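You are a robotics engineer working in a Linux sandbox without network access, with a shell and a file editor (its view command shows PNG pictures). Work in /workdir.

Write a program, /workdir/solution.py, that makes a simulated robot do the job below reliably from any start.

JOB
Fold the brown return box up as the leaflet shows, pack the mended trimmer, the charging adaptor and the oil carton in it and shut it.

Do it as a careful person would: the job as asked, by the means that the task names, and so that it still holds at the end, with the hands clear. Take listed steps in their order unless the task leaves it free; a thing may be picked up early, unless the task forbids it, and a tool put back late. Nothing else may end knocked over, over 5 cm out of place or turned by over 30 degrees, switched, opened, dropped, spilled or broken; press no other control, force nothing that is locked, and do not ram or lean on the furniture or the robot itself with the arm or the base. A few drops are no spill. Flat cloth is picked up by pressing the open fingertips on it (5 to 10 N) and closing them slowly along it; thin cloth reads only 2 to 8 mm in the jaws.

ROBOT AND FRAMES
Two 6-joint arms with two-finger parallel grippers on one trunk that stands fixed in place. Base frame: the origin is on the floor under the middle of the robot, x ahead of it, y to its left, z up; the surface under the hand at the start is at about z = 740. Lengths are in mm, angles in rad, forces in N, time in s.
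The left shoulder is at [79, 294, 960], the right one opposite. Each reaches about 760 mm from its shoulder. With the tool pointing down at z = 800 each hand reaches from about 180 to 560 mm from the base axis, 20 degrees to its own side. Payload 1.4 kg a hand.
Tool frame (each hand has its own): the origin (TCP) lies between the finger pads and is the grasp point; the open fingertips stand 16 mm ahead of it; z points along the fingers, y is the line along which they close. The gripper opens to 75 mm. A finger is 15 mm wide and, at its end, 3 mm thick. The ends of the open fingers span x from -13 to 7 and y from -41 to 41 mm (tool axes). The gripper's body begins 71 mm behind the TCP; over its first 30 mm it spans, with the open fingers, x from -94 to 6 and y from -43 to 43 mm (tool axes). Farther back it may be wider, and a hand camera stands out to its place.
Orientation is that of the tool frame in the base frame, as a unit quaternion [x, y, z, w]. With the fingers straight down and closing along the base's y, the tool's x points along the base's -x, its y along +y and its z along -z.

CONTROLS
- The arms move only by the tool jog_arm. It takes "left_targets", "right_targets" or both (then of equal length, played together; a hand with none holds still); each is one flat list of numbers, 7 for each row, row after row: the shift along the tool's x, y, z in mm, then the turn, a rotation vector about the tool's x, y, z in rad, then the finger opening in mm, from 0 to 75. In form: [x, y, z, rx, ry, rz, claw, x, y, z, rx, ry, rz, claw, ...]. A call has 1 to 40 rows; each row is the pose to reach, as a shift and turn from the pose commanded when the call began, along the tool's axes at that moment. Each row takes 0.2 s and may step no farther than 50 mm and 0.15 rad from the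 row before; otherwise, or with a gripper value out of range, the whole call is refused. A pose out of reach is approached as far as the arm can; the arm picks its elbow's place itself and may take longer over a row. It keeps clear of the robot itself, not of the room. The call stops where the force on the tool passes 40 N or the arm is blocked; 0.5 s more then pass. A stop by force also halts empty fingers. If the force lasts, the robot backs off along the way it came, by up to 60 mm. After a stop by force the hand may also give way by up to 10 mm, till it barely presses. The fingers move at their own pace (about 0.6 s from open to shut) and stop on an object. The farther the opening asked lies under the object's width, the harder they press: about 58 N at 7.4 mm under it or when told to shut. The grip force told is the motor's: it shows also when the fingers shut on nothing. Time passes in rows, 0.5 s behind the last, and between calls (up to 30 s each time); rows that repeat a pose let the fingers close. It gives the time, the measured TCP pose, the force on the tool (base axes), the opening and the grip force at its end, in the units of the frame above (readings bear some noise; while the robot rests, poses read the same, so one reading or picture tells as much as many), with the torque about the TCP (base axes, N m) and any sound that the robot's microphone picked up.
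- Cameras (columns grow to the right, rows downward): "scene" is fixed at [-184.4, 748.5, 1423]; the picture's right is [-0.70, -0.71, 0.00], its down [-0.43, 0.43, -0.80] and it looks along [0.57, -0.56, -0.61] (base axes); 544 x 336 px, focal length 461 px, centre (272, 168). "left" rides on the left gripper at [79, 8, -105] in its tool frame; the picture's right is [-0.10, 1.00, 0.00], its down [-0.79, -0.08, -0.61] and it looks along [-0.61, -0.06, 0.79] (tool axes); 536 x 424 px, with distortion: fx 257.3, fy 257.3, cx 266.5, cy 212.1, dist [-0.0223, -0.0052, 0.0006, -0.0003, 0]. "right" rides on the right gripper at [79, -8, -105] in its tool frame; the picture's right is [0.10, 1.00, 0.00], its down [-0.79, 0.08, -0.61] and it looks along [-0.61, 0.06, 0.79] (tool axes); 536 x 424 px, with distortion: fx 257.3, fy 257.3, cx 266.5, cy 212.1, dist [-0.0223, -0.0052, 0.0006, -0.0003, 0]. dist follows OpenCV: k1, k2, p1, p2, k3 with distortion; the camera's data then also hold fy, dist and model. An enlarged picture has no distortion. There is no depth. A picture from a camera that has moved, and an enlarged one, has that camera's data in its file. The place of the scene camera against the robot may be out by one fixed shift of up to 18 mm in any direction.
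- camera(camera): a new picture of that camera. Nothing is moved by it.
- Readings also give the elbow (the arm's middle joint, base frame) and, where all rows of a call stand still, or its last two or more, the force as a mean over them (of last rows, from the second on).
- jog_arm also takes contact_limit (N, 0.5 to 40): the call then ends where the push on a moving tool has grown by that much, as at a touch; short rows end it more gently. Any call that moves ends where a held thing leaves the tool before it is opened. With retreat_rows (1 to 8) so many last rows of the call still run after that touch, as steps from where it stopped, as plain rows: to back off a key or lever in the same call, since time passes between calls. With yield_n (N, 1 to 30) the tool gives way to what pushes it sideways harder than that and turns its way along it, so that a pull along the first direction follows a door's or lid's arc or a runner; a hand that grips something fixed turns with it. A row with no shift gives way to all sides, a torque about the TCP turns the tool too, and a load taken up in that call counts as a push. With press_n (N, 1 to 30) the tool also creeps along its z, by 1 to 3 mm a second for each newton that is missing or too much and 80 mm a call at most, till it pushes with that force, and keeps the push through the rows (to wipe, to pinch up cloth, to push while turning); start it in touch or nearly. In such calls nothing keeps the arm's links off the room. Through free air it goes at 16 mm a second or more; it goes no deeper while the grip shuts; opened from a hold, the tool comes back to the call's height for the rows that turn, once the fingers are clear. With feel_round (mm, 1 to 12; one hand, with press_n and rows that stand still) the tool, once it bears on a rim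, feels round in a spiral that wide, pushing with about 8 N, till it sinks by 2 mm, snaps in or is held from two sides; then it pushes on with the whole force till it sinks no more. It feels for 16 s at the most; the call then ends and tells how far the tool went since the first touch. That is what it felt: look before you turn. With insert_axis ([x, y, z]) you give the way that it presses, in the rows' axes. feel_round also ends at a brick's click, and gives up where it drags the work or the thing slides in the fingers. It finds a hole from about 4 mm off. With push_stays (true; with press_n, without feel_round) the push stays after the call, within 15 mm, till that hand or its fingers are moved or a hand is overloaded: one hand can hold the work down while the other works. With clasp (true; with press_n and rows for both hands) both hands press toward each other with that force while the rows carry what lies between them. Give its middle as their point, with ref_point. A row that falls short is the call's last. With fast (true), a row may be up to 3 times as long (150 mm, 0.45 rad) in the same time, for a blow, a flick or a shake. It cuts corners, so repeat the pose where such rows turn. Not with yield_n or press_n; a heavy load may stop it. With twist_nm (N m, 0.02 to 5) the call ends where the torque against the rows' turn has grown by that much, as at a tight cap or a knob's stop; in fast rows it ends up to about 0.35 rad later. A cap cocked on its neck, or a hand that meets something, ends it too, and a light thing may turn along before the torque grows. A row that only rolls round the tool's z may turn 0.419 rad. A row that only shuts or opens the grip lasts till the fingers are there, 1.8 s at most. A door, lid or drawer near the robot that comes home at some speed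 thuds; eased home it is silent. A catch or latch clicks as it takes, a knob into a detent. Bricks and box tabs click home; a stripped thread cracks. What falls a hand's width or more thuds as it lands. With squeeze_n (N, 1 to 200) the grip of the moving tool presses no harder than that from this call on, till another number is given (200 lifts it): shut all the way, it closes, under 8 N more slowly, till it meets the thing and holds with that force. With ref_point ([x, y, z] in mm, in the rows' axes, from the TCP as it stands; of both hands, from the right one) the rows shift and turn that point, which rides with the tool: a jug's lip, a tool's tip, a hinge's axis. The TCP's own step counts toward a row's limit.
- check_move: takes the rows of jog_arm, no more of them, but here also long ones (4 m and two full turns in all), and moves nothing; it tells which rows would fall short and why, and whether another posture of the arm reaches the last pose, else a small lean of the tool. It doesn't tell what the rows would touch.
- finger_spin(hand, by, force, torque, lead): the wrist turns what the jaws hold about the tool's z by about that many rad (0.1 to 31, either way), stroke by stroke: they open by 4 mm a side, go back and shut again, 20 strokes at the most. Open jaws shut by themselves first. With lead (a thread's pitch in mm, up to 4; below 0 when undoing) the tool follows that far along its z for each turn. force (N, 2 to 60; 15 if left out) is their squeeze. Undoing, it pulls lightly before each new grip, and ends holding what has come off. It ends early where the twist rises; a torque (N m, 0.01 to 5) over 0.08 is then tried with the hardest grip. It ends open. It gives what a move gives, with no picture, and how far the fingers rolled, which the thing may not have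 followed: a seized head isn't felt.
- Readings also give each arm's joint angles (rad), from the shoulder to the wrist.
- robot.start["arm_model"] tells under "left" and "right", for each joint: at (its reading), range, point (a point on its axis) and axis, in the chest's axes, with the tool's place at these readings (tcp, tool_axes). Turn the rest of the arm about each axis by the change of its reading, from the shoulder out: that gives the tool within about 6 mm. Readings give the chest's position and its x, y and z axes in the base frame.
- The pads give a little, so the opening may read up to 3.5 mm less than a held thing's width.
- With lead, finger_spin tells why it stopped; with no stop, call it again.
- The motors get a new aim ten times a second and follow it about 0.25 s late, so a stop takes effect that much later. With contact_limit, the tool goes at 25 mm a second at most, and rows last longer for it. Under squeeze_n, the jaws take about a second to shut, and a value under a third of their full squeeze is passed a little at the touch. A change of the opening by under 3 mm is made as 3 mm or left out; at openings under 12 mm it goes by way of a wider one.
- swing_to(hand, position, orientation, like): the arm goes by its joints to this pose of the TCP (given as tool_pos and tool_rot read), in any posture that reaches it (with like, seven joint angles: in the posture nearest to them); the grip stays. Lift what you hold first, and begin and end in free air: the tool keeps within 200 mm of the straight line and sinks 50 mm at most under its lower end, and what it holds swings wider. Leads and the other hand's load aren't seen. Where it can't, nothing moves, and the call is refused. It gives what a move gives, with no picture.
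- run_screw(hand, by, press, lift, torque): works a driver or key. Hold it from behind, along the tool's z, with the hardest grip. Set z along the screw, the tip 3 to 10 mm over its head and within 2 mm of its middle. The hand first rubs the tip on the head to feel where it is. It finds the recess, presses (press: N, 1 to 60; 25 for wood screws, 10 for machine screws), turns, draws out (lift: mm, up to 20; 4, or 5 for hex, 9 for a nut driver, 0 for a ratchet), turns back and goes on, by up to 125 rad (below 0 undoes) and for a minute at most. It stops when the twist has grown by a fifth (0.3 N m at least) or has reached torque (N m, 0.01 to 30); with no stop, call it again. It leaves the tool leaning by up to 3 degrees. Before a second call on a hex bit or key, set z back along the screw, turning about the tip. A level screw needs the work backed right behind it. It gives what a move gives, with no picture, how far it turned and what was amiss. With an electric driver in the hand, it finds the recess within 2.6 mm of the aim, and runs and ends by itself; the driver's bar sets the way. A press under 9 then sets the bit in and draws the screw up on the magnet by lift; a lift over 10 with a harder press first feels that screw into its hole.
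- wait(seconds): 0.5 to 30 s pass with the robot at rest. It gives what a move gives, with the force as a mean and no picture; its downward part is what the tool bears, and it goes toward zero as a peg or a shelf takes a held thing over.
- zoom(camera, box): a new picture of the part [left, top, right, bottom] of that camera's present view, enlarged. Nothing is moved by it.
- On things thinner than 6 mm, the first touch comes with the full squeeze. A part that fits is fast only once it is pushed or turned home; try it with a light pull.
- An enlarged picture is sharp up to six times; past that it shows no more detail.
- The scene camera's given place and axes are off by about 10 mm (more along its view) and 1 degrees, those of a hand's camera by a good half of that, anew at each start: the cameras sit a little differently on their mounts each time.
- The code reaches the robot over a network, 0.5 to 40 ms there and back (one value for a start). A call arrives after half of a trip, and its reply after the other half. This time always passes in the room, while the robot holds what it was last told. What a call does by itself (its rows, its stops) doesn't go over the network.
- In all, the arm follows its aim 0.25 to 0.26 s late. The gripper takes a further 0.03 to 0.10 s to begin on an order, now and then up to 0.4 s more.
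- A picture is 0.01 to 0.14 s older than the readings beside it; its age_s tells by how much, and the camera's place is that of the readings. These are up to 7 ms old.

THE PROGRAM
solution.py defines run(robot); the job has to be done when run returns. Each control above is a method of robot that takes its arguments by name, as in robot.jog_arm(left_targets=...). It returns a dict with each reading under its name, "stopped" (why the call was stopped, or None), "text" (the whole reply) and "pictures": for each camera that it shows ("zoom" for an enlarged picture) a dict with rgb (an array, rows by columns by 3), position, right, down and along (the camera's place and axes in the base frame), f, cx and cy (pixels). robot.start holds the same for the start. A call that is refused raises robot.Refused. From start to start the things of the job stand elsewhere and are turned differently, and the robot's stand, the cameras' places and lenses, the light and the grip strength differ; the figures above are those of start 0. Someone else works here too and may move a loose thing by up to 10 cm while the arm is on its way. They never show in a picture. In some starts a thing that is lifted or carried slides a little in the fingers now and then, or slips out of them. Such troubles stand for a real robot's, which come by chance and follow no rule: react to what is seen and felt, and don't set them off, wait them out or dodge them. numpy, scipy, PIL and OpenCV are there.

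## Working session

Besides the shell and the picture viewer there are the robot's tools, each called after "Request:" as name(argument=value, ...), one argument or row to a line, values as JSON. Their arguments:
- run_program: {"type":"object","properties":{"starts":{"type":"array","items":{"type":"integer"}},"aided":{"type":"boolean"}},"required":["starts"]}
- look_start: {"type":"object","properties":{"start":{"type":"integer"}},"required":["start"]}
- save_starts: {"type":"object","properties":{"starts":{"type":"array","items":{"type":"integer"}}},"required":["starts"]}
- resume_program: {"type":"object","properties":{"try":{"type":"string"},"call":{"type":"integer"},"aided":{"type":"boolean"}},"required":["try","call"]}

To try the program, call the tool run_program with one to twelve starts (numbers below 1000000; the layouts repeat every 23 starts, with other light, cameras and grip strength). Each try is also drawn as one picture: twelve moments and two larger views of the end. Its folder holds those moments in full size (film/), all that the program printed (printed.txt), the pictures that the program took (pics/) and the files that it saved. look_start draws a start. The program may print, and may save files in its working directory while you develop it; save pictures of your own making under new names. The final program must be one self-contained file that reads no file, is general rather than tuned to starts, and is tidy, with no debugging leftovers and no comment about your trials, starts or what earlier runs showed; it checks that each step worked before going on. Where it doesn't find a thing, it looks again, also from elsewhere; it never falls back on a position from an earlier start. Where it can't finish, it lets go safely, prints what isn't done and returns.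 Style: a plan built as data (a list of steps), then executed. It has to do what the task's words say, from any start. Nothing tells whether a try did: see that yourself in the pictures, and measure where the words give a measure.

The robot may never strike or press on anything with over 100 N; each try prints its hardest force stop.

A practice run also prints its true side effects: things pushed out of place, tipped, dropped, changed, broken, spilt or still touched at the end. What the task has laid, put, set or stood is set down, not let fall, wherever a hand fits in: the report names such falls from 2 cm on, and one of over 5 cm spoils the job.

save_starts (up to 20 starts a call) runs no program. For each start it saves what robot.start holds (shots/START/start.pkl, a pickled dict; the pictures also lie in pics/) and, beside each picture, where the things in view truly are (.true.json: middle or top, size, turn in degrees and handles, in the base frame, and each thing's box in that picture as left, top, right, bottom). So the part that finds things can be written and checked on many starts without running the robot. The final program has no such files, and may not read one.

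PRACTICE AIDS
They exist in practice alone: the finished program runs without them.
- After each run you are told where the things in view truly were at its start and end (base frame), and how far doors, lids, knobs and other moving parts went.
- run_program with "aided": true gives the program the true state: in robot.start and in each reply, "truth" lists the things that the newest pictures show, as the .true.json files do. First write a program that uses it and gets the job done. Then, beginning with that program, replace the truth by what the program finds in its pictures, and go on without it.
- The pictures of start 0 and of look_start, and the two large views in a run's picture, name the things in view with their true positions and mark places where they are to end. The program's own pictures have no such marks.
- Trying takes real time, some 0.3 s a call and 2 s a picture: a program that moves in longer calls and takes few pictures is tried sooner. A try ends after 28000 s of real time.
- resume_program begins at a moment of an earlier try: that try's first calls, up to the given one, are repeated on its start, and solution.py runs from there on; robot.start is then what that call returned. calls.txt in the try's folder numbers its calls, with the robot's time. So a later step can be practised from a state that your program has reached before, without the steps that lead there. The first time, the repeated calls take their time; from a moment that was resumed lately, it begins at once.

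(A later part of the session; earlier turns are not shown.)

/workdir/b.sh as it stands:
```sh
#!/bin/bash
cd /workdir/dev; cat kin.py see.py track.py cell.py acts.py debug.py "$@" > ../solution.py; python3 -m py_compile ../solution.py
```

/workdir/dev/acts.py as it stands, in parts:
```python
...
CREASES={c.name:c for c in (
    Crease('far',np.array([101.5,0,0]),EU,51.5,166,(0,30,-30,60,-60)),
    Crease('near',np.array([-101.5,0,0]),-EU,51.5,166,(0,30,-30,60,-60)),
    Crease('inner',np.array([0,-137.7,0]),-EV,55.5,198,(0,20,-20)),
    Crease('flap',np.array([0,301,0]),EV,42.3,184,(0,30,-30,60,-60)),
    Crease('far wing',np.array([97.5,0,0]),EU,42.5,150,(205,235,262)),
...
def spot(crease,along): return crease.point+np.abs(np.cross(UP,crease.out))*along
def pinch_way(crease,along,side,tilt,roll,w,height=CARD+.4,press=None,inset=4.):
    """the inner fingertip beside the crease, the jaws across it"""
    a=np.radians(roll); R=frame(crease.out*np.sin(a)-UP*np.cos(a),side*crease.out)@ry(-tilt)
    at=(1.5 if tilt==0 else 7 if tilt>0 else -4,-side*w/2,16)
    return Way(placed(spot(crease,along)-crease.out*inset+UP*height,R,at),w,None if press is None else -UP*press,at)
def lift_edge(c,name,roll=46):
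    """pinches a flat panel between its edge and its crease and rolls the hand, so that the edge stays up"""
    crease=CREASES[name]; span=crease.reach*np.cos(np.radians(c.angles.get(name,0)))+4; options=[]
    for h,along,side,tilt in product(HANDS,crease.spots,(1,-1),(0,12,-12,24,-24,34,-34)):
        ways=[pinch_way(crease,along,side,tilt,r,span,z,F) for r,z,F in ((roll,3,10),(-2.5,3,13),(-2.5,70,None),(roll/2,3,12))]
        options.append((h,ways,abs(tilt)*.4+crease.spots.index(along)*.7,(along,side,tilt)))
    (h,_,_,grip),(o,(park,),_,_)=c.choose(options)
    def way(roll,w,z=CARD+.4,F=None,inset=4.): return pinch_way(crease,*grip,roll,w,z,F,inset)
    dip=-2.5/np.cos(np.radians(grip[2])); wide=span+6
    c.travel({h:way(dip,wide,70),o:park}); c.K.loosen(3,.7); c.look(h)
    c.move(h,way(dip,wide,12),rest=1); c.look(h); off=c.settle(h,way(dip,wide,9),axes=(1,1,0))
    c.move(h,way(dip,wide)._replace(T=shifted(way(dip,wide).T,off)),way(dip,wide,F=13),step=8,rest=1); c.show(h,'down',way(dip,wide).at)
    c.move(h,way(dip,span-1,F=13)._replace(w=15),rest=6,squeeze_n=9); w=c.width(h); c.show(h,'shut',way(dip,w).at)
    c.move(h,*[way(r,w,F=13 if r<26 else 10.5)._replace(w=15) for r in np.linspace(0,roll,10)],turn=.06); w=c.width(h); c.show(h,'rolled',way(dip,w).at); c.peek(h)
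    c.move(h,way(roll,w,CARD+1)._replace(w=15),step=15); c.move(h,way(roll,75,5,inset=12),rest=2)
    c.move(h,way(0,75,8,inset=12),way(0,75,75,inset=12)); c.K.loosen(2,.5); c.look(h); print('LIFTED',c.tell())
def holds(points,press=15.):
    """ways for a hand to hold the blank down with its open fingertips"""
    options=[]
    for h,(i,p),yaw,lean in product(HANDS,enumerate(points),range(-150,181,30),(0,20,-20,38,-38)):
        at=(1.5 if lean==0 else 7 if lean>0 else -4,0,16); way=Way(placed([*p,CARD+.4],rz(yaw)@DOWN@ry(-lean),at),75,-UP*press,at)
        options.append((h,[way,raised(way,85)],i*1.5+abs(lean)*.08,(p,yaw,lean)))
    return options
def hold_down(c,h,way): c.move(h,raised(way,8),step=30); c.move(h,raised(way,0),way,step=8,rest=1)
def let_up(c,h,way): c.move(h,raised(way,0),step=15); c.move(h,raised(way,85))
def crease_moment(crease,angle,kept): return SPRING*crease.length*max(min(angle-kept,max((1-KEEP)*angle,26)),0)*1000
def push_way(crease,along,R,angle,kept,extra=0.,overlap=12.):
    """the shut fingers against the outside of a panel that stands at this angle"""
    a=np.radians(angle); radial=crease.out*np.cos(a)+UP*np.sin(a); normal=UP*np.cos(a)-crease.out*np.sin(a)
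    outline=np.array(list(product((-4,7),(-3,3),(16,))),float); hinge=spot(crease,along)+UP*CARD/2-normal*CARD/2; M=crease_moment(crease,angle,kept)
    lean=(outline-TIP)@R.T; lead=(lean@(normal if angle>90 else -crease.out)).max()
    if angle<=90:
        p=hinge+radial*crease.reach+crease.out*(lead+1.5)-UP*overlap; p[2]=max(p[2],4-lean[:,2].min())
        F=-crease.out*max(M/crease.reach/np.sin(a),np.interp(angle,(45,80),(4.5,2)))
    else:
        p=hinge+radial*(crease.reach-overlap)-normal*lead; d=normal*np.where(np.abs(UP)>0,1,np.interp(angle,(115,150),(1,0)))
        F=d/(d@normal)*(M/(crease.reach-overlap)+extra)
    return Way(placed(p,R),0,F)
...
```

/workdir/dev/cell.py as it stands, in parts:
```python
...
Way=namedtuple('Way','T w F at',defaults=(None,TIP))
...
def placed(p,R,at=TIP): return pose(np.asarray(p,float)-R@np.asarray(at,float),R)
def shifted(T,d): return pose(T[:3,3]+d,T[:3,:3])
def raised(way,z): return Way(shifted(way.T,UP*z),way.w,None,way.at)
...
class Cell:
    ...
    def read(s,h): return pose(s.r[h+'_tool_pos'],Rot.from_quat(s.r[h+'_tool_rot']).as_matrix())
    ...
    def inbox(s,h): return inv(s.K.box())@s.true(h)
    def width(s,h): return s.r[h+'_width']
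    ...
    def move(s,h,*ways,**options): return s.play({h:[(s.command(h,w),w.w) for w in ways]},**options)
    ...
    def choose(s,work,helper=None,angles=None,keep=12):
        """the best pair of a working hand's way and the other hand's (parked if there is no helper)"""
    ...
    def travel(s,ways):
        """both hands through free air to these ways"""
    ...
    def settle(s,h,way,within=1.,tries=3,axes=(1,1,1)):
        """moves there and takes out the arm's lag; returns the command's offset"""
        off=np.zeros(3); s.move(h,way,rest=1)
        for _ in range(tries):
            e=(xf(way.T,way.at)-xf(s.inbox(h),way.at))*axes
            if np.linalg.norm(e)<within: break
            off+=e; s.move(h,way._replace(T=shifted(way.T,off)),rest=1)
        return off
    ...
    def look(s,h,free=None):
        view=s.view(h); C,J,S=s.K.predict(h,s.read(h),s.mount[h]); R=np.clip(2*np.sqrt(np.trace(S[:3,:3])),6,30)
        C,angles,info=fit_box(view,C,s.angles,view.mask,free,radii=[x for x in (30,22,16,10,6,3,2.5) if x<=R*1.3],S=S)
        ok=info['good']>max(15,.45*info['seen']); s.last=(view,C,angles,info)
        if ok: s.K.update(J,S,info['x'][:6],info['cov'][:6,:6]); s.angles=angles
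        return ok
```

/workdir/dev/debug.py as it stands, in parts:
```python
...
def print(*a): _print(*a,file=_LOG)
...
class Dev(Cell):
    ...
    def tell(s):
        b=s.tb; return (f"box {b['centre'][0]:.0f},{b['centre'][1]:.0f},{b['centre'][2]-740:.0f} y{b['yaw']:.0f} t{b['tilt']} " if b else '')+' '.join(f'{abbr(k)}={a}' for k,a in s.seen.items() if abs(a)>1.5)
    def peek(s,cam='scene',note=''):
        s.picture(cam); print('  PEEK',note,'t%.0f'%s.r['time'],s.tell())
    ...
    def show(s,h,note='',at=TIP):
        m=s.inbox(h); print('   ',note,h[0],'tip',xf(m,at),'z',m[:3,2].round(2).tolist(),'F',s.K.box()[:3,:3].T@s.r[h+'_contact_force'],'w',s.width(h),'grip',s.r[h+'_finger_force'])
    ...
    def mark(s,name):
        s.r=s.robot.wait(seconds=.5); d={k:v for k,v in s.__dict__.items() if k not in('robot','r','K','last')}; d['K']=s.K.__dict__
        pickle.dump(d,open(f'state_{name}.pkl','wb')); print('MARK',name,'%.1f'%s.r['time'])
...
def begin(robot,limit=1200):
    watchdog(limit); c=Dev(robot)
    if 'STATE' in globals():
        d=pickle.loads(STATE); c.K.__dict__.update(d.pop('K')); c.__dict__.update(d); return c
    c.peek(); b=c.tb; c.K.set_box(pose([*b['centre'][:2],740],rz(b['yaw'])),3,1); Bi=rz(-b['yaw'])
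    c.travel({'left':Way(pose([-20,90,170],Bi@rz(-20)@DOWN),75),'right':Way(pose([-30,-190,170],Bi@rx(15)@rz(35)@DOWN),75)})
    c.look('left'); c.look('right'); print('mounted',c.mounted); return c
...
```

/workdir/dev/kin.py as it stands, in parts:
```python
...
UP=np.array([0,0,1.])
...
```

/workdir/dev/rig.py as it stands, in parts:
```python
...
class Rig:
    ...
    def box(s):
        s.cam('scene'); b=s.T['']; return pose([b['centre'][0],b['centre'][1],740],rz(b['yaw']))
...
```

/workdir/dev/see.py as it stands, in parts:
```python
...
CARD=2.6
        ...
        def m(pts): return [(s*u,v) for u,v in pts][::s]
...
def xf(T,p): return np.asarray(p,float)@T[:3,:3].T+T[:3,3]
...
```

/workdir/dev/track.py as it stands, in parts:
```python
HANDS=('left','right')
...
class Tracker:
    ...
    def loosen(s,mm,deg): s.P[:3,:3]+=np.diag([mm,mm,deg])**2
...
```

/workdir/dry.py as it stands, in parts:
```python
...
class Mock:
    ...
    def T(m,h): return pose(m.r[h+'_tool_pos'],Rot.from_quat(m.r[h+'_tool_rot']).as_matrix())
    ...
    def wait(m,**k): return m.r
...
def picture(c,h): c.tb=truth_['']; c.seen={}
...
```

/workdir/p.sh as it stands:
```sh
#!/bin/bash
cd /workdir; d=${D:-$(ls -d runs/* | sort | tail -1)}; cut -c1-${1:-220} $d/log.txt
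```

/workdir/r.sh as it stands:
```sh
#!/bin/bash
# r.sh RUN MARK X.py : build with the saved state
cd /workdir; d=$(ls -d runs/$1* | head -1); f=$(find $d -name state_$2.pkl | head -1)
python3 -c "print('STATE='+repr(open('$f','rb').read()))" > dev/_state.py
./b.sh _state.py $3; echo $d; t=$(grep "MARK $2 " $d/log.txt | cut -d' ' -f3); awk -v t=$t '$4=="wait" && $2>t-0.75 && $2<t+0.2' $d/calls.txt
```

```bash
cd /workdir; ./p.sh 140
```

```text
  PEEK  t0 box 387,118,1 y-7 t0 
mounted {'left', 'right'}
  plan left (60, 1, 0) | None spare 11 0.3s
  look l ok 146 147 est [387.4 116.8  -6.7] | box 387,118,1 y-7 t0 
  look l ok 103 108 est [386.9 116.8  -6.8] | box 387,118,1 y-7 t0 
    down l tip [-99.7  61.9   2.5] z [0.04, 0.01, -1.0] F [-2.   1.3 16.1] w 61.8 grip 0.1
    shut l tip [-101.    62.     2.6] z [0.04, 0.01, -1.0] F [-1.7 -0.  13.1] w 53.0 grip 11.8
    rolled l tip [-103.    61.6    3.5] z [-0.69, 0.01, -0.72] F [-1.4 -1.3  4.9] w 22.0 grip 0.0
  PEEK  t17 box 388,118,1 y-7 t0 near=10.4
  look l ok 138 140 est [390.1 116.5  -6.8] | box 392,118,1 y-7 t0 near=10.4
LIFTED box 392,118,1 y-7 t0 near=10.4
MARK near 22.8
  plan left (30, -1, 0) | None spare 25 0.3s
  look l ok 144 145 est [393.  117.1  -6.6] | box 392,118,1 y-7 t0 near=10.4
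  look l ok 86 86 est [393.7 117.3  -6.5] | box 392,118,1 y-7 t0 near=10.4
    down l tip [96.  32.2  2.6] z [-0.04, 0.01, -1.0] F [-3.2 -0.5 13.1] w 63.1 grip 0.8
    shut l tip [96.6 31.9  2.6] z [-0.04, 0.01, -1.0] F [-1.1 -0.  13.7] w 55.9 grip 10.1
    rolled l tip [99.1 31.7  4.4] z [0.69, 0.0, -0.73] F [1.3 0.1 9.3] w 16.7 grip 0.1
  PEEK  t40 box 397,118,1 y-6 t0 far=6.2 near=10.4
  look l ok 132 132 est [393.8 116.9  -6.5] | box 394,118,1 y-7 t0 far=6.2 near=10.4
LIFTED box 394,118,1 y-7 t0 far=6.2 near=10.4
MARK lifted 45.7
  plan left (30, -90, 0, 12) | ((0, -112), 0, 0) spare 21 2.3s
  look r ok 172 183 est [392.7 119.2  -6.3] | box 394,118,1 y-7 t0 near=10.4 far=6.2
  look l ok 63 63 est [392.4 119.   -6.3] | box 394,118,1 y-7 t0 near=10.4 far=6.2
    start l tip [-164.5   30.4    5.2] z [-0.2, 0.0, -0.98] F [-2.7 -0.6  2.1] w 0.7 grip 0.1
    over l tip [-52.5  31.8  24.3] z [-0.12, 0.01, -0.99] F [-1.2 -0.4 -0.2] w 0.7 grip 0.1
  PEEK  t62 box 396,119,2 y-7 t0 near=11.0 far=6.2
  look r ok 100 128 est [393.4 119.4  -6.9] | box 396,119,1 y-7 t0 near=8.3 far=6.2
  look l ok 55 55 est [393.9 119.4  -7. ] | box 396,119,1 y-7 t0 near=8.3 far=6.2
FLATTENED box 396,119,1 y-7 t0 near=8.3 far=6.2
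    start l tip [-165.7   29.7    5.1] z [-0.2, -0.0, -0.98] F [-0.2 -0.5  0.5] w 0.7 grip 0.1
    over l tip [-63.8  39.1   4.1] z [-0.18, 0.05, -0.98] F [-0.  -0.8  0.9] w 0.7 grip 0.0
  PEEK  t73 box 397,119,2 y-8 t0 near=11.0 far=6.2
  look r ok 104 130 est [394.9 119.6  -7.2] | box 397,119,1 y-8 t0 near=8.3 far=6.2
  look l ok 56 56 est [395.2 119.6  -7.3] | box 397,119,1 y-8 t0 near=8.3 far=6.2
FLATTENED box 397,119,1 y-8 t0 near=8.3 far=6.2
    start l tip [-165.4   30.7    5.5] z [-0.2, 0.0, -0.98] F [0.1 0.2 0.7] w 0.7 grip 0.1
    over l tip [-56.1  40.1   2.6] z [-0.16, 0.05, -0.99] F [-3.  -0.6  8. ] w 0.4 grip 0.0
  PEEK  t84 box 398,119,1 y-8 t0 near=11.0 far=6.2
  look r ok 105 130 est [396.3 119.8  -7.5] | box 398,119,1 y-8 t0 near=8.4 far=6.2
  look l ok 56 56 est [396.4 119.8  -7.6] | box 398,119,1 y-8 t0 near=8.4 far=6.2
FLATTENED box 398,119,1 y-8 t0 near=8.4 far=6.2
    start l tip [-166.    30.9    4.9] z [-0.21, 0.0, -0.98] F [-0.2  1.   0.7] w 0.7 grip 0.0
    over l tip [-52.5  40.2   2.1] z [-0.15, 0.06, -0.99] F [-3.6  1.  19.1] w 0.2 grip 0.1
  PEEK  t97 box 400,119,1 y-8 t0 near=11.1 far=6.2
  look r ok 105 133 est [398.  119.9  -8.1] | box 400,119,1 y-8 t0 near=8.6 far=6.2
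  look l ok 57 58 est [398.3 120.   -8. ] | box 400,119,1 y-8 t0 near=8.6 far=6.2
FLATTENED box 400,119,1 y-8 t0 near=8.6 far=6.2
MARK flat1 105.1
  plan left (60, -90, -18, 12) | ((0, -112), -30, 0) spare 24 2.0s
  look r ok 145 161 est [400.3 119.7  -8.2] | box 400,119,2 y-8 t0 far=6.2 near=8.6
  look l ok 88 135 est [401.5 119.8  -7.9] | box 400,119,1 y-8 t0 far=6.2 near=8.6
    start l tip [166.   59.4   7. ] z [0.21, -0.3, -0.93] F [-0.3  0.1  0.3] w 0.7 grip 0.0
    over l tip [32.1 66.1  3.7] z [0.09, -0.28, -0.95] F [-1.3  0.3 20.9] w 0.7 grip 0.2
  PEEK  t126 box 386,120,1 y-2 t0 far=7.1 near=8.6
  look r ok 85 100 est [392.6 120.9  -3.6] | box 388,121,1 y-3 t0 far=5.8 near=8.6
  look l ok 90 130 est [390.4 121.3  -2.9] | box 388,121,1 y-3 t0 far=5.8 near=8.6
FLATTENED box 388,121,1 y-3 t0 far=5.8 near=8.6
MARK flat2 134.5
```

```bash
cd /workdir; python3 - <<'EOF'
s=open('dev/acts.py').read()
s=s.replace("def lift_edge(c,name,roll=46):","def lift_edge(c,name,roll=46,inset=2.,N=9,turn=.14):")
s=s.replace("c.angles.get(name,0)))+4; options","c.angles.get(name,0)))+inset; options")
s=s.replace("def way(roll,w,z=CARD+.4,F=None,inset=4.)","def way(roll,w,z=CARD+.4,F=None,inset=inset)")
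s=s.replace("c.move(h,way(dip,wide)._replace(T=shifted(way(dip,wide).T,off)),way(dip,wide,F=13),step=8,rest=1)","c.move(h,*[w._replace(T=shifted(w.T,off)) for w in (way(dip,wide,inset=inset+1.5),way(dip,wide,F=13,inset=inset+1.5))],step=8,rest=1)")
s=s.replace("way(dip,wide,9),axes","way(dip,wide,9,inset=inset+1.5),axes")
s=s.replace("rest=6,squeeze_n=9","rest=6,squeeze_n=N").replace("for r in np.linspace(0,roll,10)],turn=.06)","for r in np.linspace(4,roll,7)],turn=turn,step=48)")
s=s.replace("c.show(h,'down',way(dip,wide).at)","").replace("c.show(h,'shut',way(dip,w).at)","c.show(h,'shut',way(dip,w).at); c.peek(h)")
open('dev/acts.py','w').write(s)
EOF
cat > dev/e14.py <<'EOF'
def run(robot):
    c=begin(robot)
    V={'far':(2,9,.14),'near':(2,6,.14),'flap':(2,12,.06),'far wing':(.5,9,.06),'near wing':(4,6,.14),'inner':(2,9,.14)}
    for n,v in V.items():
        for _ in range(2):
            print(n,v); lift_edge(c,n,46,*v)
            if c.angles.get(n,0)+c.angles.get('top',0)>15: break
EOF
./b.sh e14.py; timeout 200 python3 dry.py 9 | grep "plan\|!!\|ok\|Err"
```

```text
  plan left (0, -1, 0) | None spare 25 0.2s
  plan left (0, -1, 0) | None spare 25 0.2s
  plan left (60, 1, 0) | None spare 12 0.3s
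  plan left (60, 1, 0) | None spare 12 0.3s
  plan left (0, 1, 0) | None spare 25 0.2s
  plan left (0, 1, 0) | None spare 25 0.2s
  plan left (205, 1, 0) | None spare 25 0.2s
  plan left (205, 1, 0) | None spare 25 0.2s
  plan left (205, -1, 0) | None spare 11 0.2s
  plan left (205, -1, 0) | None spare 11 0.2s
  plan left (-20, -1, 0) | None spare 25 0.1s
  plan left (-20, -1, 0) | None spare 25 0.1s
dry ok 109
```

Request:
run_program(
  starts=[9],
  aided=true,
)

```text
start 9: the program ran to its end; ended at 224 s after 192 calls; force stops 0; side effects: none; picture: runs/029_start9/film.png
truly, at the start (base frame, mm): brown return box middle [387.0, 118.0, 741.0], turned -7.0 degrees; mended trimmer middle [516.0, -151.0, 752.0], turned -147.0 degrees; brown return box inside top [387.0, 120.0, 743.0], turned -7.0 degrees; charging adaptor middle [517.0, -331.0, 752.0], turned -91.0 degrees; oil carton middle [275.0, -158.0, 752.0], turned -47.0 degrees; brown return box left side middle [261.0, 133.0, 741.0], turned to 0.0 degrees (shut 90.0, open 0.0); brown return box left front ear middle [248.0, 22.0, 741.0], turned to -0.0 degrees (shut 90.0, open 0.0); brown return box front wall middle [374.0, 7.0, 741.0], turned to -0.0 degrees (shut 90.0, open 0.0); brown return box left back ear middle [274.0, 244.0, 741.0], turned to 0.0 degrees (shut 90.0, open 0.0); brown return box wall top middle [371.0, -22.0, 741.0], turned to -0.0 degrees (shut 90.0, open 0.0); brown return box inner wall middle [367.0, -50.0, 741.0], turned to -0.0 degrees (shut 90.0, open 0.0); brown return box back wall middle [400.0, 230.0, 741.0], turned to -0.0 degrees (shut 90.0, open 0.0); brown return box right side middle [513.0, 104.0, 741.0], turned to 0.0 degrees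 (shut 90.0, open 0.0); brown return box right front ear middle [500.0, -8.0, 741.0], turned to -0.0 degrees (shut 90.0, open 0.0); brown return box left lid wing middle [297.0, 353.0, 741.0], turned to 0.0 degrees (shut 90.0, open 0.0); brown return box lid middle [413.0, 336.0, 741.0], turned to 0.0 degrees (shut 90.0, open 0.0)
truly, at the end (base frame, mm): brown return box middle [401.0, 118.0, 742.0], turned -8.0 degrees; mended trimmer middle [516.0, -151.0, 752.0], turned -147.0 degrees; brown return box inside top [401.0, 120.0, 743.0], turned -8.0 degrees; charging adaptor middle [517.0, -331.0, 752.0], turned -91.0 degrees; oil carton middle [275.0, -158.0, 752.0], turned -47.0 degrees; brown return box inner wall middle [378.0, -49.0, 747.0], turned to 11.8 degrees (shut 90.0, open 0.0); brown return box wall top middle [381.0, -22.0, 742.0], turned to -0.1 degrees (shut 90.0, open 0.0); brown return box front wall middle [385.0, 7.0, 742.0], turned to -0.0 degrees (shut 90.0, open 0.0); brown return box right front ear middle [509.0, -10.0, 751.0], turned to 0.0 degrees (shut 90.0, open 0.0); brown return box left front ear middle [260.0, 24.0, 745.0], turned to -0.0 degrees (shut 90.0, open 0.0); brown return box right side middle [525.0, 101.0, 751.0], turned to 22.3 degrees (shut 90.0, open 0.0); brown return box left side middle [275.0, 136.0, 745.0], turned to 8.8 degrees (shut 90.0, open 0.0); brown return box back wall middle [416.0, 229.0, 741.0], turned to 0.0 degrees (shut 90.0, open 0.0); brown return box right back ear middle [540.0, 212.0, 751.0], turned to 0.0 degrees (shut 90.0, open 0.0); brown return box left back ear middle [291.0, 246.0, 745.0], turned to 0.1 degrees (shut 90.0, open 0.0); leaflet middle [684.0, 138.0, 873.0], turned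 -91.0 degrees
truly, parts that move: brown return box left side turns from 90 (shut) to 0 (open) degrees: 0 at the start, 0 to 8.8 on the way, 8.8 at the end; brown return box left front ear turns from 90 (shut) to 0 (open) degrees: -0 at the start, -0 to -0 on the way, -0 at the end; brown return box front wall turns from 90 (shut) to 0 (open) degrees: -0 at the start, -0.1 to 0.2 on the way, -0 at the end; brown return box left back ear turns from 90 (shut) to 0 (open) degrees: 0 at the start, 0 to 0.1 on the way, 0.1 at the end; brown return box wall top turns from 90 (shut) to 0 (open) degrees: -0 at the start, -0.6 to 0.7 on the way, -0.1 at the end; brown return box inner wall turns from 90 (shut) to 0 (open) degrees: -0 at the start, -0 to 11.8 on the way, 11.8 at the end; brown return box back wall turns from 90 (shut) to 0 (open) degrees: -0 at the start, -0.1 to 0.1 on the way, 0 at the end; brown return box right side turns from 90 (shut) to 0 (open) degrees: 0 at the start, 0 to 57.5 on the way, 22.3 at the end
```

```bash
cd /workdir; ./p.sh 140 | sed 's/box [0-9,]* y[-0-9]* t[0-9]* //'
```

```text
  PEEK  t0 
mounted {'left', 'right'}
far (2, 9, 0.14)
  plan left (0, -1, 0) | None spare 25 0.2s
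    shut l tip [99.2  3.   2.7] z [-0.05, 0.01, -1.0] F [-0.8 -0.3 12.9] w 52.4 grip 9.9
  PEEK  t17 
    rolled l tip [99.6  2.8  5.2] z [0.7, 0.01, -0.72] F [-3.4  1.6 13.4] w 28.6 grip 0.2
  PEEK  t20 far=9.8
LIFTED far=9.8
far (2, 9, 0.14)
  plan left (0, -1, 0) | None spare 25 0.3s
    shut l tip [98.3  1.5  3.2] z [-0.04, 0.01, -1.0] F [ 0.6  0.3 13.3] w 50.8 grip 8.5
  PEEK  t33 far=9.8
    rolled l tip [93.9  1.   6.9] z [0.71, -0.01, -0.71] F [-8.5  3.1 17.7] w 47.1 grip 5.2
  PEEK  t35 far=57.5
  STOP t39 stopped in row 6 (left hand): the held thing left the tool; the commanded pose is now the measured one []
  look l BAD 17 133 est [395.4 118.6  -7.5] | far=22.2
LIFTED far=22.2
near (2, 6, 0.14)
  plan left (30, 1, -12) | None spare 18 0.4s
    shut l tip [-99.4  31.1   2.7] z [0.04, -0.19, -0.98] F [-0.3  1.  13.8] w 55.2 grip 5.7
  PEEK  t55 far=22.2
    rolled l tip [-100.1   31.5    3.8] z [-0.68, -0.19, -0.71] F [-1.3 -0.1  8.8] w 35.4 grip 0.0
  PEEK  t57 far=22.2
LIFTED far=22.2
near (2, 6, 0.14)
  plan left (60, 1, -12) | None spare 18 0.4s
    shut l tip [-101.7   61.5    2.5] z [0.04, -0.2, -0.98] F [-1.6 -0.6 14.3] w 53.5 grip 8.9
  PEEK  t70 far=22.2
    rolled l tip [-101.6   61.6    3.9] z [-0.69, -0.19, -0.7] F [-1.6  0.   9.2] w 34.3 grip 0.1
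  PEEK  t72 near=8.8 far=22.2
LIFTED near=8.8 far=22.2
flap (2, 12, 0.06)
  plan left (0, 1, 0) | None spare 25 0.2s
    shut l tip [  2.8 298.6   1.9] z [0.01, -0.05, -1.0] F [-0.2  0.1 12.7] w 43.1 grip 7.5
  PEEK  t90 far=22.2 near=8.8
    rolled l tip [  5.6 303.7   4.1] z [0.02, 0.69, -0.72] F [0.2 0.7 8.2] w 13.9 grip 0.2
  PEEK  t94 flap=3.0 far=22.2 near=8.8
LIFTED flap=3.3 far=22.3
flap (2, 12, 0.06)
  plan left (0, 1, 0) | None spare 25 0.2s
    shut l tip [  1.7 297.6   2. ] z [-0.0, -0.05, -1.0] F [-1.2 -0.4 12.7] w 44.9 grip 10.5
  PEEK  t106 flap=3.7 far=22.3 near=8.8
    rolled l tip [  4.1 301.7   4.2] z [0.02, 0.69, -0.73] F [ 2.7 -1.6  7.3] w 16.1 grip 0.0
  PEEK  t110 flap=5.5 far=22.3 near=8.8
LIFTED flap=5.5 far=22.3
far wing (0.5, 9, 0.06)
  plan left (205, 1, 0) | None spare 25 0.2s
    shut l tip [ 95.3 203.    1.7] z [-0.05, -0.01, -1.0] F [-0.7 -0.2 12.2] w 42.9 grip 7.8
  PEEK  t127 flap=5.5 far=22.3
    rolled l tip [ 96.  203.2   3.1] z [0.68, 0.0, -0.73] F [-4.9 -1.6 14.1] w 15.0 grip 0.1
  PEEK  t130 fw=4.4 flap=5.5 far=22.3 near=8.8
LIFTED fw=4.4 flap=5.5 far=22.3
far wing (0.5, 9, 0.06)
  plan left (205, 1, 0) | None spare 25 0.2s
    shut l tip [ 96.2 202.9   1.5] z [-0.05, -0.01, -1.0] F [ 0.5  0.6 13. ] w 40.9 grip 8.5
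  PEEK  t144 fw=4.6 flap=5.5 far=22.3
    rolled l tip [ 95.7 202.5   2.4] z [0.68, -0.0, -0.73] F [-5.2 -1.  12.8] w 14.3 grip 0.0
  PEEK  t148 fw=6.9 flap=5.5 far=22.3 near=8.8
LIFTED fw=6.9 flap=5.5 far=22.3
near wing (4, 6, 0.14)
  plan left (235, -1, -12) | None spare 15 0.3s
    shut l tip [-95.6 232.    1.7] z [0.04, 0.19, -0.98] F [-1.8 -0.6 12.3] w 46.0 grip 9.3
  PEEK  t163 flap=5.5 fw=6.9 near=8.8 far=22.3
    rolled l tip [-96.5 231.2   3.5] z [-0.68, 0.2, -0.71] F [-2.1  0.3  9.5] w 15.0 grip 0.1
  PEEK  t166 nw=7.5 flap=5.5 fw=6.9 near=8.8 far=22.3
LIFTED nw=7.5 flap=5.5 near=8.8 fw=6.9 far=22.3
near wing (4, 6, 0.14)
  plan left (262, -1, -12) | None spare 14 0.2s
    shut l tip [-92.9 258.5   1.7] z [0.04, 0.19, -0.98] F [-1.3 -0.3 13.6] w 47.5 grip 6.0
  PEEK  t181 nw=7.5 flap=5.5 fw=6.9 near=8.8 far=22.3
    rolled l tip [-92.4 259.7   3.5] z [-0.68, 0.2, -0.71] F [-4.5 -0.6  9.9] w 31.7 grip 0.1
  PEEK  t183 nw=7.9 flap=5.6 fw=7.0 near=8.8 far=22.3
LIFTED nw=7.9 flap=5.6 fw=7.0 near=8.8
inner (2, 9, 0.14)
  plan left (-20, -1, 0) | None spare 22 0.3s
    shut l tip [ -18.8 -138.     2. ] z [0.01, 0.04, -1.0] F [ 0.4  0.4 12.6] w 55.4 grip 7.1
  PEEK  t200 near=8.8 far=22.3
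    rolled l tip [ -17.9 -139.     3.2] z [0.01, -0.69, -0.72] F [-1.7  0.8  9.6] w 33.0 grip 0.1
  PEEK  t202 near=8.8 far=22.3
LIFTED near=8.8 far=22.3
inner (2, 9, 0.14)
  plan left (0, -1, 12) | None spare 25 0.2s
    shut l tip [  -0.1 -138.8    2. ] z [0.21, 0.03, -0.98] F [ 1.2 -0.6 12.5] w 54.8 grip 6.7
  PEEK  t216 far=22.3 near=8.8
    rolled l tip [   0.7 -140.2    3.7] z [0.22, -0.69, -0.69] F [ 0.2 -0.9  5.3] w 37.2 grip 0.1
  PEEK  t219 inner=11.8 far=22.3 near=8.8
LIFTED inner=11.8 far=22.3 near=8.8
```

```bash
cd /workdir; cat > dev/e15.py <<'EOF'
def probe(c,name,inset,N,F,target,step=5,roll=45,rest=0):
    crease=CREASES[name]; span=crease.reach*np.cos(np.radians(c.angles.get(name,0)))+inset; options=[]; print(name,inset,N,F,target,step)
    for h,along,side,tilt in product(HANDS,crease.spots,(1,-1),(0,12,-12)):
        ways=[pinch_way(crease,along,side,tilt,r,span,z,f) for r,z,f in ((roll,3,F),(-2.5,3,F),(-2.5,70,None))]
        options.append((h,ways,abs(tilt)*.8+crease.spots.index(along)*.7,(along,side,tilt)))
    (h,_,_,grip),(o,(park,),_,_)=c.choose(options)
    def way(roll,w,z=CARD+.4,F=None,inset=inset): return pinch_way(crease,*grip,roll,w,z,F,inset)
    def say(r):
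        c.picture(h); m=c.inbox(h); w=c.width(h); f=lambda p:np.array([(p-crease.point)@crease.out,p[2]]); y=m[:3,1]*grip[1]; a=way(0,w).at
        print('   ',r,'phi %.1f'%np.degrees(np.arctan2(y[2],y@crease.out)),'th',c.angles.get(name),'in',f(xf(m,a)),'w',w,'grip',c.r[h+'_finger_force'],'F',f(c.K.box()[:3,:3].T@c.r[h+'_contact_force']+crease.point))
    dip=-2.8; wide=span+6
    c.travel({h:way(dip,wide,70),o:park}); c.K.loosen(3,.7); c.look(h)
    c.move(h,way(dip,wide,12),rest=1); c.look(h); off=c.settle(h,way(dip,wide,9,inset=inset+1.5),axes=(1,1,0))
    c.move(h,*[w._replace(T=shifted(w.T,off)) for w in (way(dip,wide,inset=inset+1.5),way(dip,wide,F=F,inset=inset+1.5))],step=8,rest=1)
    c.move(h,way(dip,span-1,F=F)._replace(w=target),rest=8,squeeze_n=N); w=c.width(h); say(dip)
    for r in np.arange(step-2,roll+1,step):
        c.move(h,way(r,w,F=F)._replace(w=target),rest=rest); say(r)
        if c.width(h)<w-9: break
    c.move(h,way(r,w,F=F)._replace(w=75),rest=2); c.move(h,way(0,75,8,inset=12),way(0,75,75,inset=12)); c.K.loosen(2,.5); c.look(h); print('SET',c.angles.get(name))
def run(robot):
    c=begin(robot)
    probe(c,'far',3,12,20,0); probe(c,'flap',3,15,24,0); probe(c,'far wing',3,9,20,0,rest=3); probe(c,'near wing',8,15,24,0,step=8)
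    c.mark('end')
EOF
./b.sh e15.py; timeout 200 python3 dry.py 9 | grep "plan\|!!\|ok\|Err"
```

```text
  plan left (0, -1, 0) | None spare 25 0.2s
  plan left (0, 1, 0) | None spare 25 0.1s
  plan left (205, 1, 0) | None spare 25 0.1s
  plan left (205, 1, 0) | None spare 10 0.1s
dry ok 33
```

Request:
run_program(
  starts=[9],
  aided=true,
)

```text
start 9: the program ran to its end; ended at 105 s after 112 calls; force stops 0; side effects: none; picture: runs/030_start9/film.png
truly, at the start (base frame, mm): brown return box middle [387.0, 118.0, 741.0], turned -7.0 degrees; mended trimmer middle [516.0, -151.0, 752.0], turned -147.0 degrees; brown return box inside top [387.0, 120.0, 743.0], turned -7.0 degrees; charging adaptor middle [517.0, -331.0, 752.0], turned -91.0 degrees; oil carton middle [275.0, -158.0, 752.0], turned -47.0 degrees; brown return box left side middle [261.0, 133.0, 741.0], turned to 0.0 degrees (shut 90.0, open 0.0); brown return box left front ear middle [248.0, 22.0, 741.0], turned to -0.0 degrees (shut 90.0, open 0.0); brown return box front wall middle [374.0, 7.0, 741.0], turned to -0.0 degrees (shut 90.0, open 0.0); brown return box left back ear middle [274.0, 244.0, 741.0], turned to 0.0 degrees (shut 90.0, open 0.0); brown return box wall top middle [371.0, -22.0, 741.0], turned to -0.0 degrees (shut 90.0, open 0.0); brown return box inner wall middle [367.0, -50.0, 741.0], turned to -0.0 degrees (shut 90.0, open 0.0); brown return box back wall middle [400.0, 230.0, 741.0], turned to -0.0 degrees (shut 90.0, open 0.0); brown return box right side middle [513.0, 104.0, 741.0], turned to 0.0 degrees (shut 90.0, open 0.0); brown return box right front ear middle [500.0, -8.0, 741.0], turned to -0.0 degrees (shut 90.0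, open 0.0); brown return box left lid wing middle [297.0, 353.0, 741.0], turned to 0.0 degrees (shut 90.0, open 0.0); brown return box lid middle [413.0, 336.0, 741.0], turned to 0.0 degrees (shut 90.0, open 0.0)
truly, at the end (base frame, mm): brown return box middle [381.0, 116.0, 742.0], turned -7.0 degrees; mended trimmer middle [516.0, -151.0, 752.0], turned -147.0 degrees; brown return box inside top [381.0, 118.0, 743.0], turned -7.0 degrees; charging adaptor middle [517.0, -331.0, 752.0], turned -91.0 degrees; oil carton middle [275.0, -158.0, 752.0], turned -47.0 degrees; brown return box left lid wing middle [291.0, 351.0, 746.0], turned to 13.5 degrees (shut 90.0, open 0.0); brown return box left back ear middle [268.0, 242.0, 742.0], turned to 0.0 degrees (shut 90.0, open 0.0); brown return box lid middle [407.0, 334.0, 741.0], turned to 0.1 degrees (shut 90.0, open 0.0); brown return box back wall middle [394.0, 228.0, 742.0], turned to -0.2 degrees (shut 90.0, open 0.0); brown return box lid flap middle [418.0, 435.0, 748.0], turned to 16.8 degrees (shut 90.0, open 0.0); brown return box left side middle [255.0, 131.0, 742.0], turned to 0.1 degrees (shut 90.0, open 0.0); brown return box right lid wing middle [523.0, 324.0, 745.0], turned to 9.8 degrees (shut 90.0, open 0.0); brown return box right back ear middle [520.0, 213.0, 746.0], turned to 0.0 degrees (shut 90.0, open 0.0); brown return box inner wall middle [361.0, -52.0, 742.0], turned to -0.0 degrees (shut 90.0, open 0.0); brown return box left front ear middle [242.0, 19.0, 742.0], turned to 0.0 degrees (shut 90.0, open 0.0); brown return box wall top middle [365.0, -24.0, 742.0], turned to -0.0 degrees (shut 90.0, open 0.0)
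truly, parts that move: brown return box left side turns from 90 (shut) to 0 (open) degrees: 0 at the start, 0 to 0.1 on the way, 0.1 at the end; brown return box left front ear turns from 90 (shut) to 0 (open) degrees: -0 at the start, -0 to -0 on the way, 0 at the end; brown return box front wall turns from 90 (shut) to 0 (open) degrees: -0 at the start, -0 to 0.1 on the way, 0 at the end; brown return box left back ear turns from 90 (shut) to 0 (open) degrees: 0 at the start, 0 to 0 on the way, 0 at the end; brown return box wall top turns from 90 (shut) to 0 (open) degrees: -0 at the start, -0 to -0 on the way, -0 at the end; brown return box inner wall turns from 90 (shut) to 0 (open) degrees: -0 at the start, -0 to -0 on the way, -0 at the end; brown return box back wall turns from 90 (shut) to 0 (open) degrees: -0 at the start, -0.2 to 0.1 on the way, -0.2 at the end; brown return box right side turns from 90 (shut) to 0 (open) degrees: 0 at the start, 0 to 30.8 on the way, 9.6 at the end
```

```bash
cd /workdir; ./p.sh 140 | sed 's/box [0-9,]* y[-0-9]* t[0-9]* //' | grep -v plan
```

```text
  PEEK  t0 
mounted {'right', 'left'}
far 3 12 20 0 5
    -2.8 phi -2.5 th 0.1 in [-2.4  1.8] w 51.9 grip 8.0 F [-1.  20.3]
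    3 phi 2.7 th 5.6 in [-4.1  1.9] w 51.5 grip 15.0 F [-2.1 19.9]
    8 phi 7.0 th 10.1 in [-4.4  2.1] w 51.5 grip 14.1 F [ 0.3 19.7]
    13 phi 12.3 th 15.7 in [-4.9  2. ] w 51.3 grip 12.6 F [ 1.4 20.1]
    18 phi 17.1 th 20.8 in [-5.3  2. ] w 51.0 grip 11.5 F [ 0.9 21.6]
    23 phi 21.6 th 25.9 in [-7.   1.2] w 50.6 grip 8.9 F [ 0.  21.8]
    28 phi 26.1 th 30.8 in [-8.7  0.3] w 50.2 grip 7.1 F [-0.5 20.5]
    33 phi 29.8 th 9.5 in [-3.1  0.8] w 16.1 grip 0.1 F [-3.4 19.7]
  STOP t28 stopped in row 3 (left hand): the arm was blocked (hand on something outside); the commanded pose is now the measured one []
SET 9.5
flap 3 15 24 0 5
    -2.8 phi -2.1 th 0.2 in [-1.6  0.9] w 44.0 grip 10.5 F [-1.2 21.6]
    3 phi 2.5 th 5.0 in [-2.7  1.3] w 44.0 grip 9.4 F [-1.4 23.1]
    8 phi 7.0 th 9.9 in [-4.2  1.4] w 43.8 grip 9.0 F [-1.6 21.1]
    13 phi 11.1 th 14.6 in [-4.4  1.4] w 43.3 grip 14.1 F [ 1.4 23.1]
    18 phi 16.0 th 19.8 in [-4.8  1.7] w 43.1 grip 12.7 F [-0.  22.2]
    23 phi 20.9 th 25.1 in [-5.1  1.9] w 42.9 grip 10.6 F [ 0.3 22.6]
    28 phi 26.4 th 29.5 in [-2.  2.] w 39.2 grip 15.4 F [ 0.3 22.9]
    33 phi 30.9 th 33.7 in [-2.9  2.2] w 39.2 grip 15.3 F [-0.7 23.5]
    38 phi 35.9 th 38.8 in [-4.   2.3] w 39.2 grip 14.8 F [-0.4 23.3]
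    43 phi 41.2 th 44.1 in [-4.7  2. ] w 39.2 grip 14.6 F [ 0.4 23.9]
SET 16.8
far wing 3 9 20 0 5
    -2.8 phi -2.4 th 0.5 in [-1.5  1.2] w 42.2 grip 7.3 F [ 0.4 20.8]
    3 phi 3.3 th 6.4 in [-2.2  1.2] w 42.0 grip 6.9 F [ 1.9 20.9]
    8 phi 7.9 th 11.4 in [-4.2  0.5] w 42.0 grip 5.5 F [ 1.3 19.6]
    13 phi 12.6 th 16.1 in [-4.3  0.5] w 39.6 grip 9.5 F [ 2.6 18.5]
    18 phi 17.2 th 20.8 in [-5.5  0. ] w 39.6 grip 9.6 F [ 2.2 18.3]
    23 phi 22.4 th 26.0 in [-6.2 -0.1] w 39.6 grip 9.2 F [ 2.6 18.4]
  STOP t75 stopped in row 4 (left hand): the arm was blocked (hand on something outside); the commanded pose is now the measured one []
    28 phi 30.1 th 9.8 in [8.1 8.2] w 37.8 grip 0.0 F [1.8 0.1]
  STOP t78 stopped in row 7 (left hand): the arm was blocked (hand on something outside); the commanded pose is now the measured one []
    33 phi 31.6 th 9.8 in [4.7 6.7] w 0.0 grip 40.8 F [ 0.9 -0.4]
  STOP t80 stopped in row 5 (left hand): the arm was blocked (hand on something outside); the commanded pose is now the measured one []
SET 9.8
near wing 8 15 24 0 8
    -2.8 phi -1.5 th 0.1 in [-2.9  2.7] w 49.1 grip 13.7 F [-1.7 16.5]
    6 phi 6.0 th 9.4 in [-5.3  2.8] w 48.6 grip 12.1 F [ 1.9 19.5]
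    14 phi 13.4 th 18.3 in [-6.3  2.7] w 48.2 grip 8.8 F [ 3.1 21.5]
    22 phi 21.3 th 28.0 in [-6.8  2.6] w 47.5 grip 12.9 F [ 1.7 25.5]
    30 phi 30.8 th 33.7 in [0.3 2.9] w 39.2 grip 15.3 F [-2.7 22.9]
SET 13.5
MARK end 105.3
```

```bash
cd /workdir; python3 - <<'EOF'
s=open('dev/acts.py').read()
i=s.index("def push_way(")
s=s[:i]+'''def push_way(crease,along,side,tilt,angle,kept,extra=0.,overlap=12.):
    """the outer finger of the open hand against the outside of a panel that stands at this angle"""
    a=np.radians(angle); radial=crease.out*np.cos(a)+UP*np.sin(a); normal=UP*np.cos(a)-crease.out*np.sin(a)
    hinge=spot(crease,along)+UP*CARD/2-normal*CARD/2; M=crease_moment(crease,angle,kept)
    if angle<=90:
        p=hinge+radial*crease.reach-UP*overlap; p[2]=max(p[2],3.2)
        F=-crease.out*max(M/crease.reach/max(np.sin(a),.3),np.interp(angle,(45,80),(5.5,2)))
    else:
        p=hinge+radial*(crease.reach-overlap); d=normal*np.where(UP>0,1,np.interp(angle,(115,150),(1,0)))
        F=d/(d@normal)*(M/(crease.reach-overlap)+extra)
    way=pinch_way(crease,along,side,tilt,1.,75); at=np.multiply(way.at,(1,-1,1))
    return Way(placed(p,way.T[:3,:3],at),75,F,at)
def flatten(c,name,peaks,points):
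    """sweeps a raised panel over onto its neighbour while the other hand holds the blank"""
    crease=CREASES[name]; kept=c.angles[name]; options=[]
    for h,along,side,tilt in product(HANDS,crease.spots,(1,-1),(0,12,-12,24,-24,34,-34)):
        ways=[push_way(crease,along,side,tilt,a,kept) for a in (kept,160,90)]
        options.append((h,ways+[raised(ways[0],70)],abs(tilt)*.2+crease.spots.index(along)*.7,(along,side,tilt)))
    (h,_,_,grip),(o,(hold,over),_,_)=c.choose(options,holds(points),{name:90},keep=20)
    def way(a,extra=0): return push_way(crease,*grip,a,kept,extra)
    def start(): return raised(way(kept)._replace(T=shifted(way(kept).T,crease.out*6)),0)
    c.travel({h:raised(start(),60),o:over}); c.K.loosen(3,.7); c.look(o); hold_down(c,o,hold); c.K.loosen(1,.3); c.look(h)
    for peak,extra,dwell in peaks:
        c.settle(h,start(),1.5); c.move(h,way(kept),step=6,rest=2); c.show(h,'start',way(0).at)
        c.move(h,*[way(a) for a in np.arange(kept,min(peak,140),7)],way(peak,extra),step=10,rest=2)
        c.show(h,'over',way(0).at); c.peek(h)
        if dwell: c.robot.wait(seconds=dwell); c.peek(h,'dwelt')
        kept=max(kept,.4*c.angles[name])
        c.move(h,*[raised(way(a),0) for a in np.arange(min(peak,140),kept+8,-10)],start(),raised(start(),45),step=25)
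        c.K.loosen(4,1.5); c.look(o); c.look(h); print('FLATTENED',c.tell()); kept=c.angles[name]
    let_up(c,o,hold)
'''
open('dev/acts.py','w').write(s)
EOF
cat > dev/e14.py <<'EOF'
P=[(0,-50),(0,50),(0,-112),(0,112),(0,-165),(0,180)]
def run(robot):
    c=begin(robot); c.peek('left')
    flatten(c,'far',((90,0,0),(90,0,20),(130,0,0),(130,0,20),(150,4,0),(160,9,0),(168,14,0),(168,14,20)),P); c.mark('flat')
EOF
./r.sh 030 end e14.py; timeout 200 python3 dry.py 9 | grep "plan\|!!\|ok\|Err"
```

```text
runs/030_start9
112 105.3 s wait
  plan left (30, 1, 0) | ((0, -165), -30, 0) spare 25 1.5s
dry ok 37
```

Request:
resume_program(
  try="030_start9",
  call=112,
  aided=true,
)

```text
start 9: the program ran to its end; ended at 282 s after 90 calls; force stops 0; side effects: none; picture: runs/031_start9/film.png
truly, at the start (base frame, mm): brown return box middle [387.0, 118.0, 741.0], turned -7.0 degrees; mended trimmer middle [516.0, -151.0, 752.0], turned -147.0 degrees; brown return box inside top [387.0, 120.0, 743.0], turned -7.0 degrees; charging adaptor middle [517.0, -331.0, 752.0], turned -91.0 degrees; oil carton middle [275.0, -158.0, 752.0], turned -47.0 degrees; brown return box left side middle [261.0, 133.0, 741.0], turned to 0.0 degrees (shut 90.0, open 0.0); brown return box left front ear middle [248.0, 22.0, 741.0], turned to -0.0 degrees (shut 90.0, open 0.0); brown return box front wall middle [374.0, 7.0, 741.0], turned to -0.0 degrees (shut 90.0, open 0.0); brown return box left back ear middle [274.0, 244.0, 741.0], turned to 0.0 degrees (shut 90.0, open 0.0); brown return box wall top middle [371.0, -22.0, 741.0], turned to -0.0 degrees (shut 90.0, open 0.0); brown return box inner wall middle [367.0, -50.0, 741.0], turned to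 -0.0 degrees (shut 90.0, open 0.0); brown return box back wall middle [400.0, 230.0, 741.0], turned to -0.0 degrees (shut 90.0, open 0.0); brown return box right side middle [513.0, 104.0, 741.0], turned to 0.0 degrees (shut 90.0, open 0.0); brown return box right front ear middle [500.0, -8.0, 741.0], turned to -0.0 degrees (shut 90.0, open 0.0); brown return box left lid wing middle [297.0, 353.0, 741.0], turned to 0.0 degrees (shut 90.0, open 0.0); brown return box lid middle [413.0, 336.0, 741.0], turned to 0.0 degrees (shut 90.0, open 0.0)
truly, at the end (base frame, mm): brown return box middle [297.0, 90.0, 742.0], turned 24.0 degrees; mended trimmer middle [516.0, -151.0, 752.0], turned -147.0 degrees; brown return box inside top [297.0, 91.0, 743.0], turned 24.0 degrees; charging adaptor middle [517.0, -331.0, 752.0], turned -91.0 degrees; oil carton middle [275.0, -158.0, 752.0], turned -47.0 degrees; brown return box right side middle [387.0, 130.0, 767.0], turned to 97.3 degrees (shut 90.0, open 0.0); brown return box inner wall middle [367.0, -65.0, 742.0], turned to -0.3 degrees (shut 90.0, open 0.0); brown return box wall top middle [356.0, -39.0, 742.0], turned to 0.5 degrees (shut 90.0, open 0.0); brown return box front wall middle [344.0, -12.0, 742.0], turned to -0.0 degrees (shut 90.0, open 0.0); brown return box right back ear middle [363.0, 233.0, 769.0], turned to -45.1 degrees (shut 90.0, open 0.0); brown return box back wall middle [251.0, 192.0, 742.0], turned to 0.0 degrees (shut 90.0, open 0.0); brown return box right front ear middle [448.0, 44.0, 769.0], turned to -45.0 degrees (shut 90.0, open 0.0); brown return box left front ear middle [228.0, -65.0, 742.0], turned to 1.2 degrees (shut 90.0, open 0.0); brown return box right lid wing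 middle [312.0, 341.0, 745.0], turned to 9.9 degrees (shut 90.0, open 0.0); brown return box left side middle [181.0, 38.0, 742.0], turned to 0.0 degrees (shut 90.0, open 0.0); brown return box lid middle [207.0, 290.0, 742.0], turned to -0.0 degrees (shut 90.0, open 0.0)
truly, parts that move: brown return box left side turns from 90 (shut) to 0 (open) degrees: 0 at the start, 0 to 0.1 on the way, 0 at the end; brown return box left front ear turns from 90 (shut) to 0 (open) degrees: -0 at the start, -0 to 2.8 on the way, 1.2 at the end; brown return box front wall turns from 90 (shut) to 0 (open) degrees: -0 at the start, -0.1 to 2.8 on the way, -0 at the end; brown return box left back ear turns from 90 (shut) to 0 (open) degrees: 0 at the start, 0 to 0 on the way, 0 at the end; brown return box wall top turns from 90 (shut) to 0 (open) degrees: -0 at the start, -0 to 1.5 on the way, 0.5 at the end; brown return box inner wall turns from 90 (shut) to 0 (open) degrees: -0 at the start, -0.3 to -0 on the way, -0.3 at the end; brown return box back wall turns from 90 (shut) to 0 (open) degrees: -0 at the start, -1.7 to 0.3 on the way, 0 at the end; brown return box right side turns from 90 (shut) to 0 (open) degrees: 0 at the start, 0 to 162.5 on the way, 97.3 at the end
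```

```bash
cd /workdir; ./p.sh 140 | grep -v plan
```

```text
  PEEK  t105 box 381,116,2 y-7 t0 nw=13.5 flap=16.8 fw=9.8 far=9.6
    start l tip [142.6  32.1   2.2] z [-0.03, -0.01, -1.0] F [5.  2.6 0.9] w 75.0 grip 0.3
    over l tip [105.7  39.3  37.7] z [0.01, 0.0, -1.0] F [ 6.7  2.6 -1.3] w 75.0 grip 0.1
  PEEK  t127 box 358,114,7 y1 t3 far=47.8 front=2.8 back=-1.7 nfe=2.8
FLATTENED box 358,114,2 y1 t0 far=20.5
    start l tip [141.6  31.    5.1] z [-0.02, -0.01, -1.0] F [6.2 1.7 1.9] w 75.0 grip 0.1
    over l tip [96.7 33.6 39. ] z [-0.02, 0.01, -1.0] F [ 5.4  0.2 -0.5] w 75.0 grip 0.1
  PEEK  t139 box 351,113,2 y3 t0 far=82.1
  PEEK dwelt t139 box 351,113,2 y3 t0 far=85.9
FLATTENED box 351,113,2 y3 t0 far=48.9
    start l tip [105.6  31.3  20.5] z [-0.1, 0.01, -0.99] F [ 2.9 -0.3  1.1] w 75.0 grip 0.2
    over l tip [64.6 39.4 21.8] z [-0.05, 0.01, -1.0] F [4.9 1.2 1.2] w 75.0 grip 0.0
  PEEK  t171 box 325,105,2 y12 t0 far=94.8 nw=13.5
  look r BAD 21 94 est [352.7 114.3   2.8] | box 325,105,2 y12 t0 far=52.4
  look l BAD 21 141 est [352.7 114.3   2.8] | box 325,105,2 y12 t0 far=52.4
FLATTENED box 325,105,2 y12 t0 far=52.4
    start l tip [95.  34.6 19. ] z [-0.14, 0.02, -0.99] F [ 3.7 -0.3  1.3] w 75.0 grip 0.0
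    over l tip [65.7 29.2 28.5] z [-0.04, -0.02, -1.0] F [4.7 1.1 3.7] w 75.0 grip 0.1
  PEEK  t184 box 325,105,2 y12 t0 far=94.9 nw=13.5
  PEEK dwelt t184 box 325,105,2 y12 t0 far=95.7 nw=13.5
FLATTENED box 325,105,2 y12 t0 far=55.6
    start l tip [102.3  34.6  24.9] z [-0.1, 0.02, -0.99] F [ 2.3 -0.5  0. ] w 75.0 grip 0.1
    over l tip [66.4 35.8 17. ] z [-0.0, 0.0, -1.0] F [3.6 4.7 6.4] w 75.0 grip 0.6
  PEEK  t217 box 306,96,1 y20 t0 far=108.4 nw=13.5
FLATTENED box 306,96,2 y20 t0 far=60.5
    start l tip [102.1  34.8  30.2] z [-0.09, 0.02, -1.0] F [ 2.4 -0.   1.2] w 75.0 grip 0.0
    over l tip [57.6 35.  23.5] z [-0.02, 0.01, -1.0] F [ 2.7  1.5 16.8] w 75.0 grip 0.1
  PEEK  t230 box 297,90,1 y24 t0 far=141.1 fbe=-8.4 ffe=-8.5
FLATTENED box 297,90,2 y24 t0 far=74.3
    start l tip [98.4 35.3 36.8] z [-0.06, 0.01, -1.0] F [ 1.9 -1.2 -0.3] w 75.0 grip 0.0
    over l tip [60.2 34.3 26. ] z [-0.0, 0.01, -1.0] F [ 2.7  1.4 26.6] w 75.0 grip 0.1
  PEEK  t243 box 297,90,1 y24 t0 far=144.9 fbe=-16.2 ffe=-16.2
FLATTENED box 297,90,2 y24 t0 far=81.0 fbe=-5.1 ffe=-5.2
    start l tip [94.3 34.9 37.4] z [-0.06, 0.02, -1.0] F [ 2.6 -1.  -1.1] w 75.0 grip 0.0
    over l tip [59.  34.3 25. ] z [-0.01, 0.0, -1.0] F [ 1.8  0.8 26.1] w 75.0 grip 0.1
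  PEEK  t256 box 297,90,1 y24 t0 far=146.5 fbe=-20.5 ffe=-20.4
  PEEK dwelt t256 box 297,90,1 y24 t0 far=162.5 fbe=-78.8 ffe=-78.8
FLATTENED box 297,90,2 y24 t0 far=97.3 fbe=-45.1 ffe=-45.0
MARK flat 282.5
```

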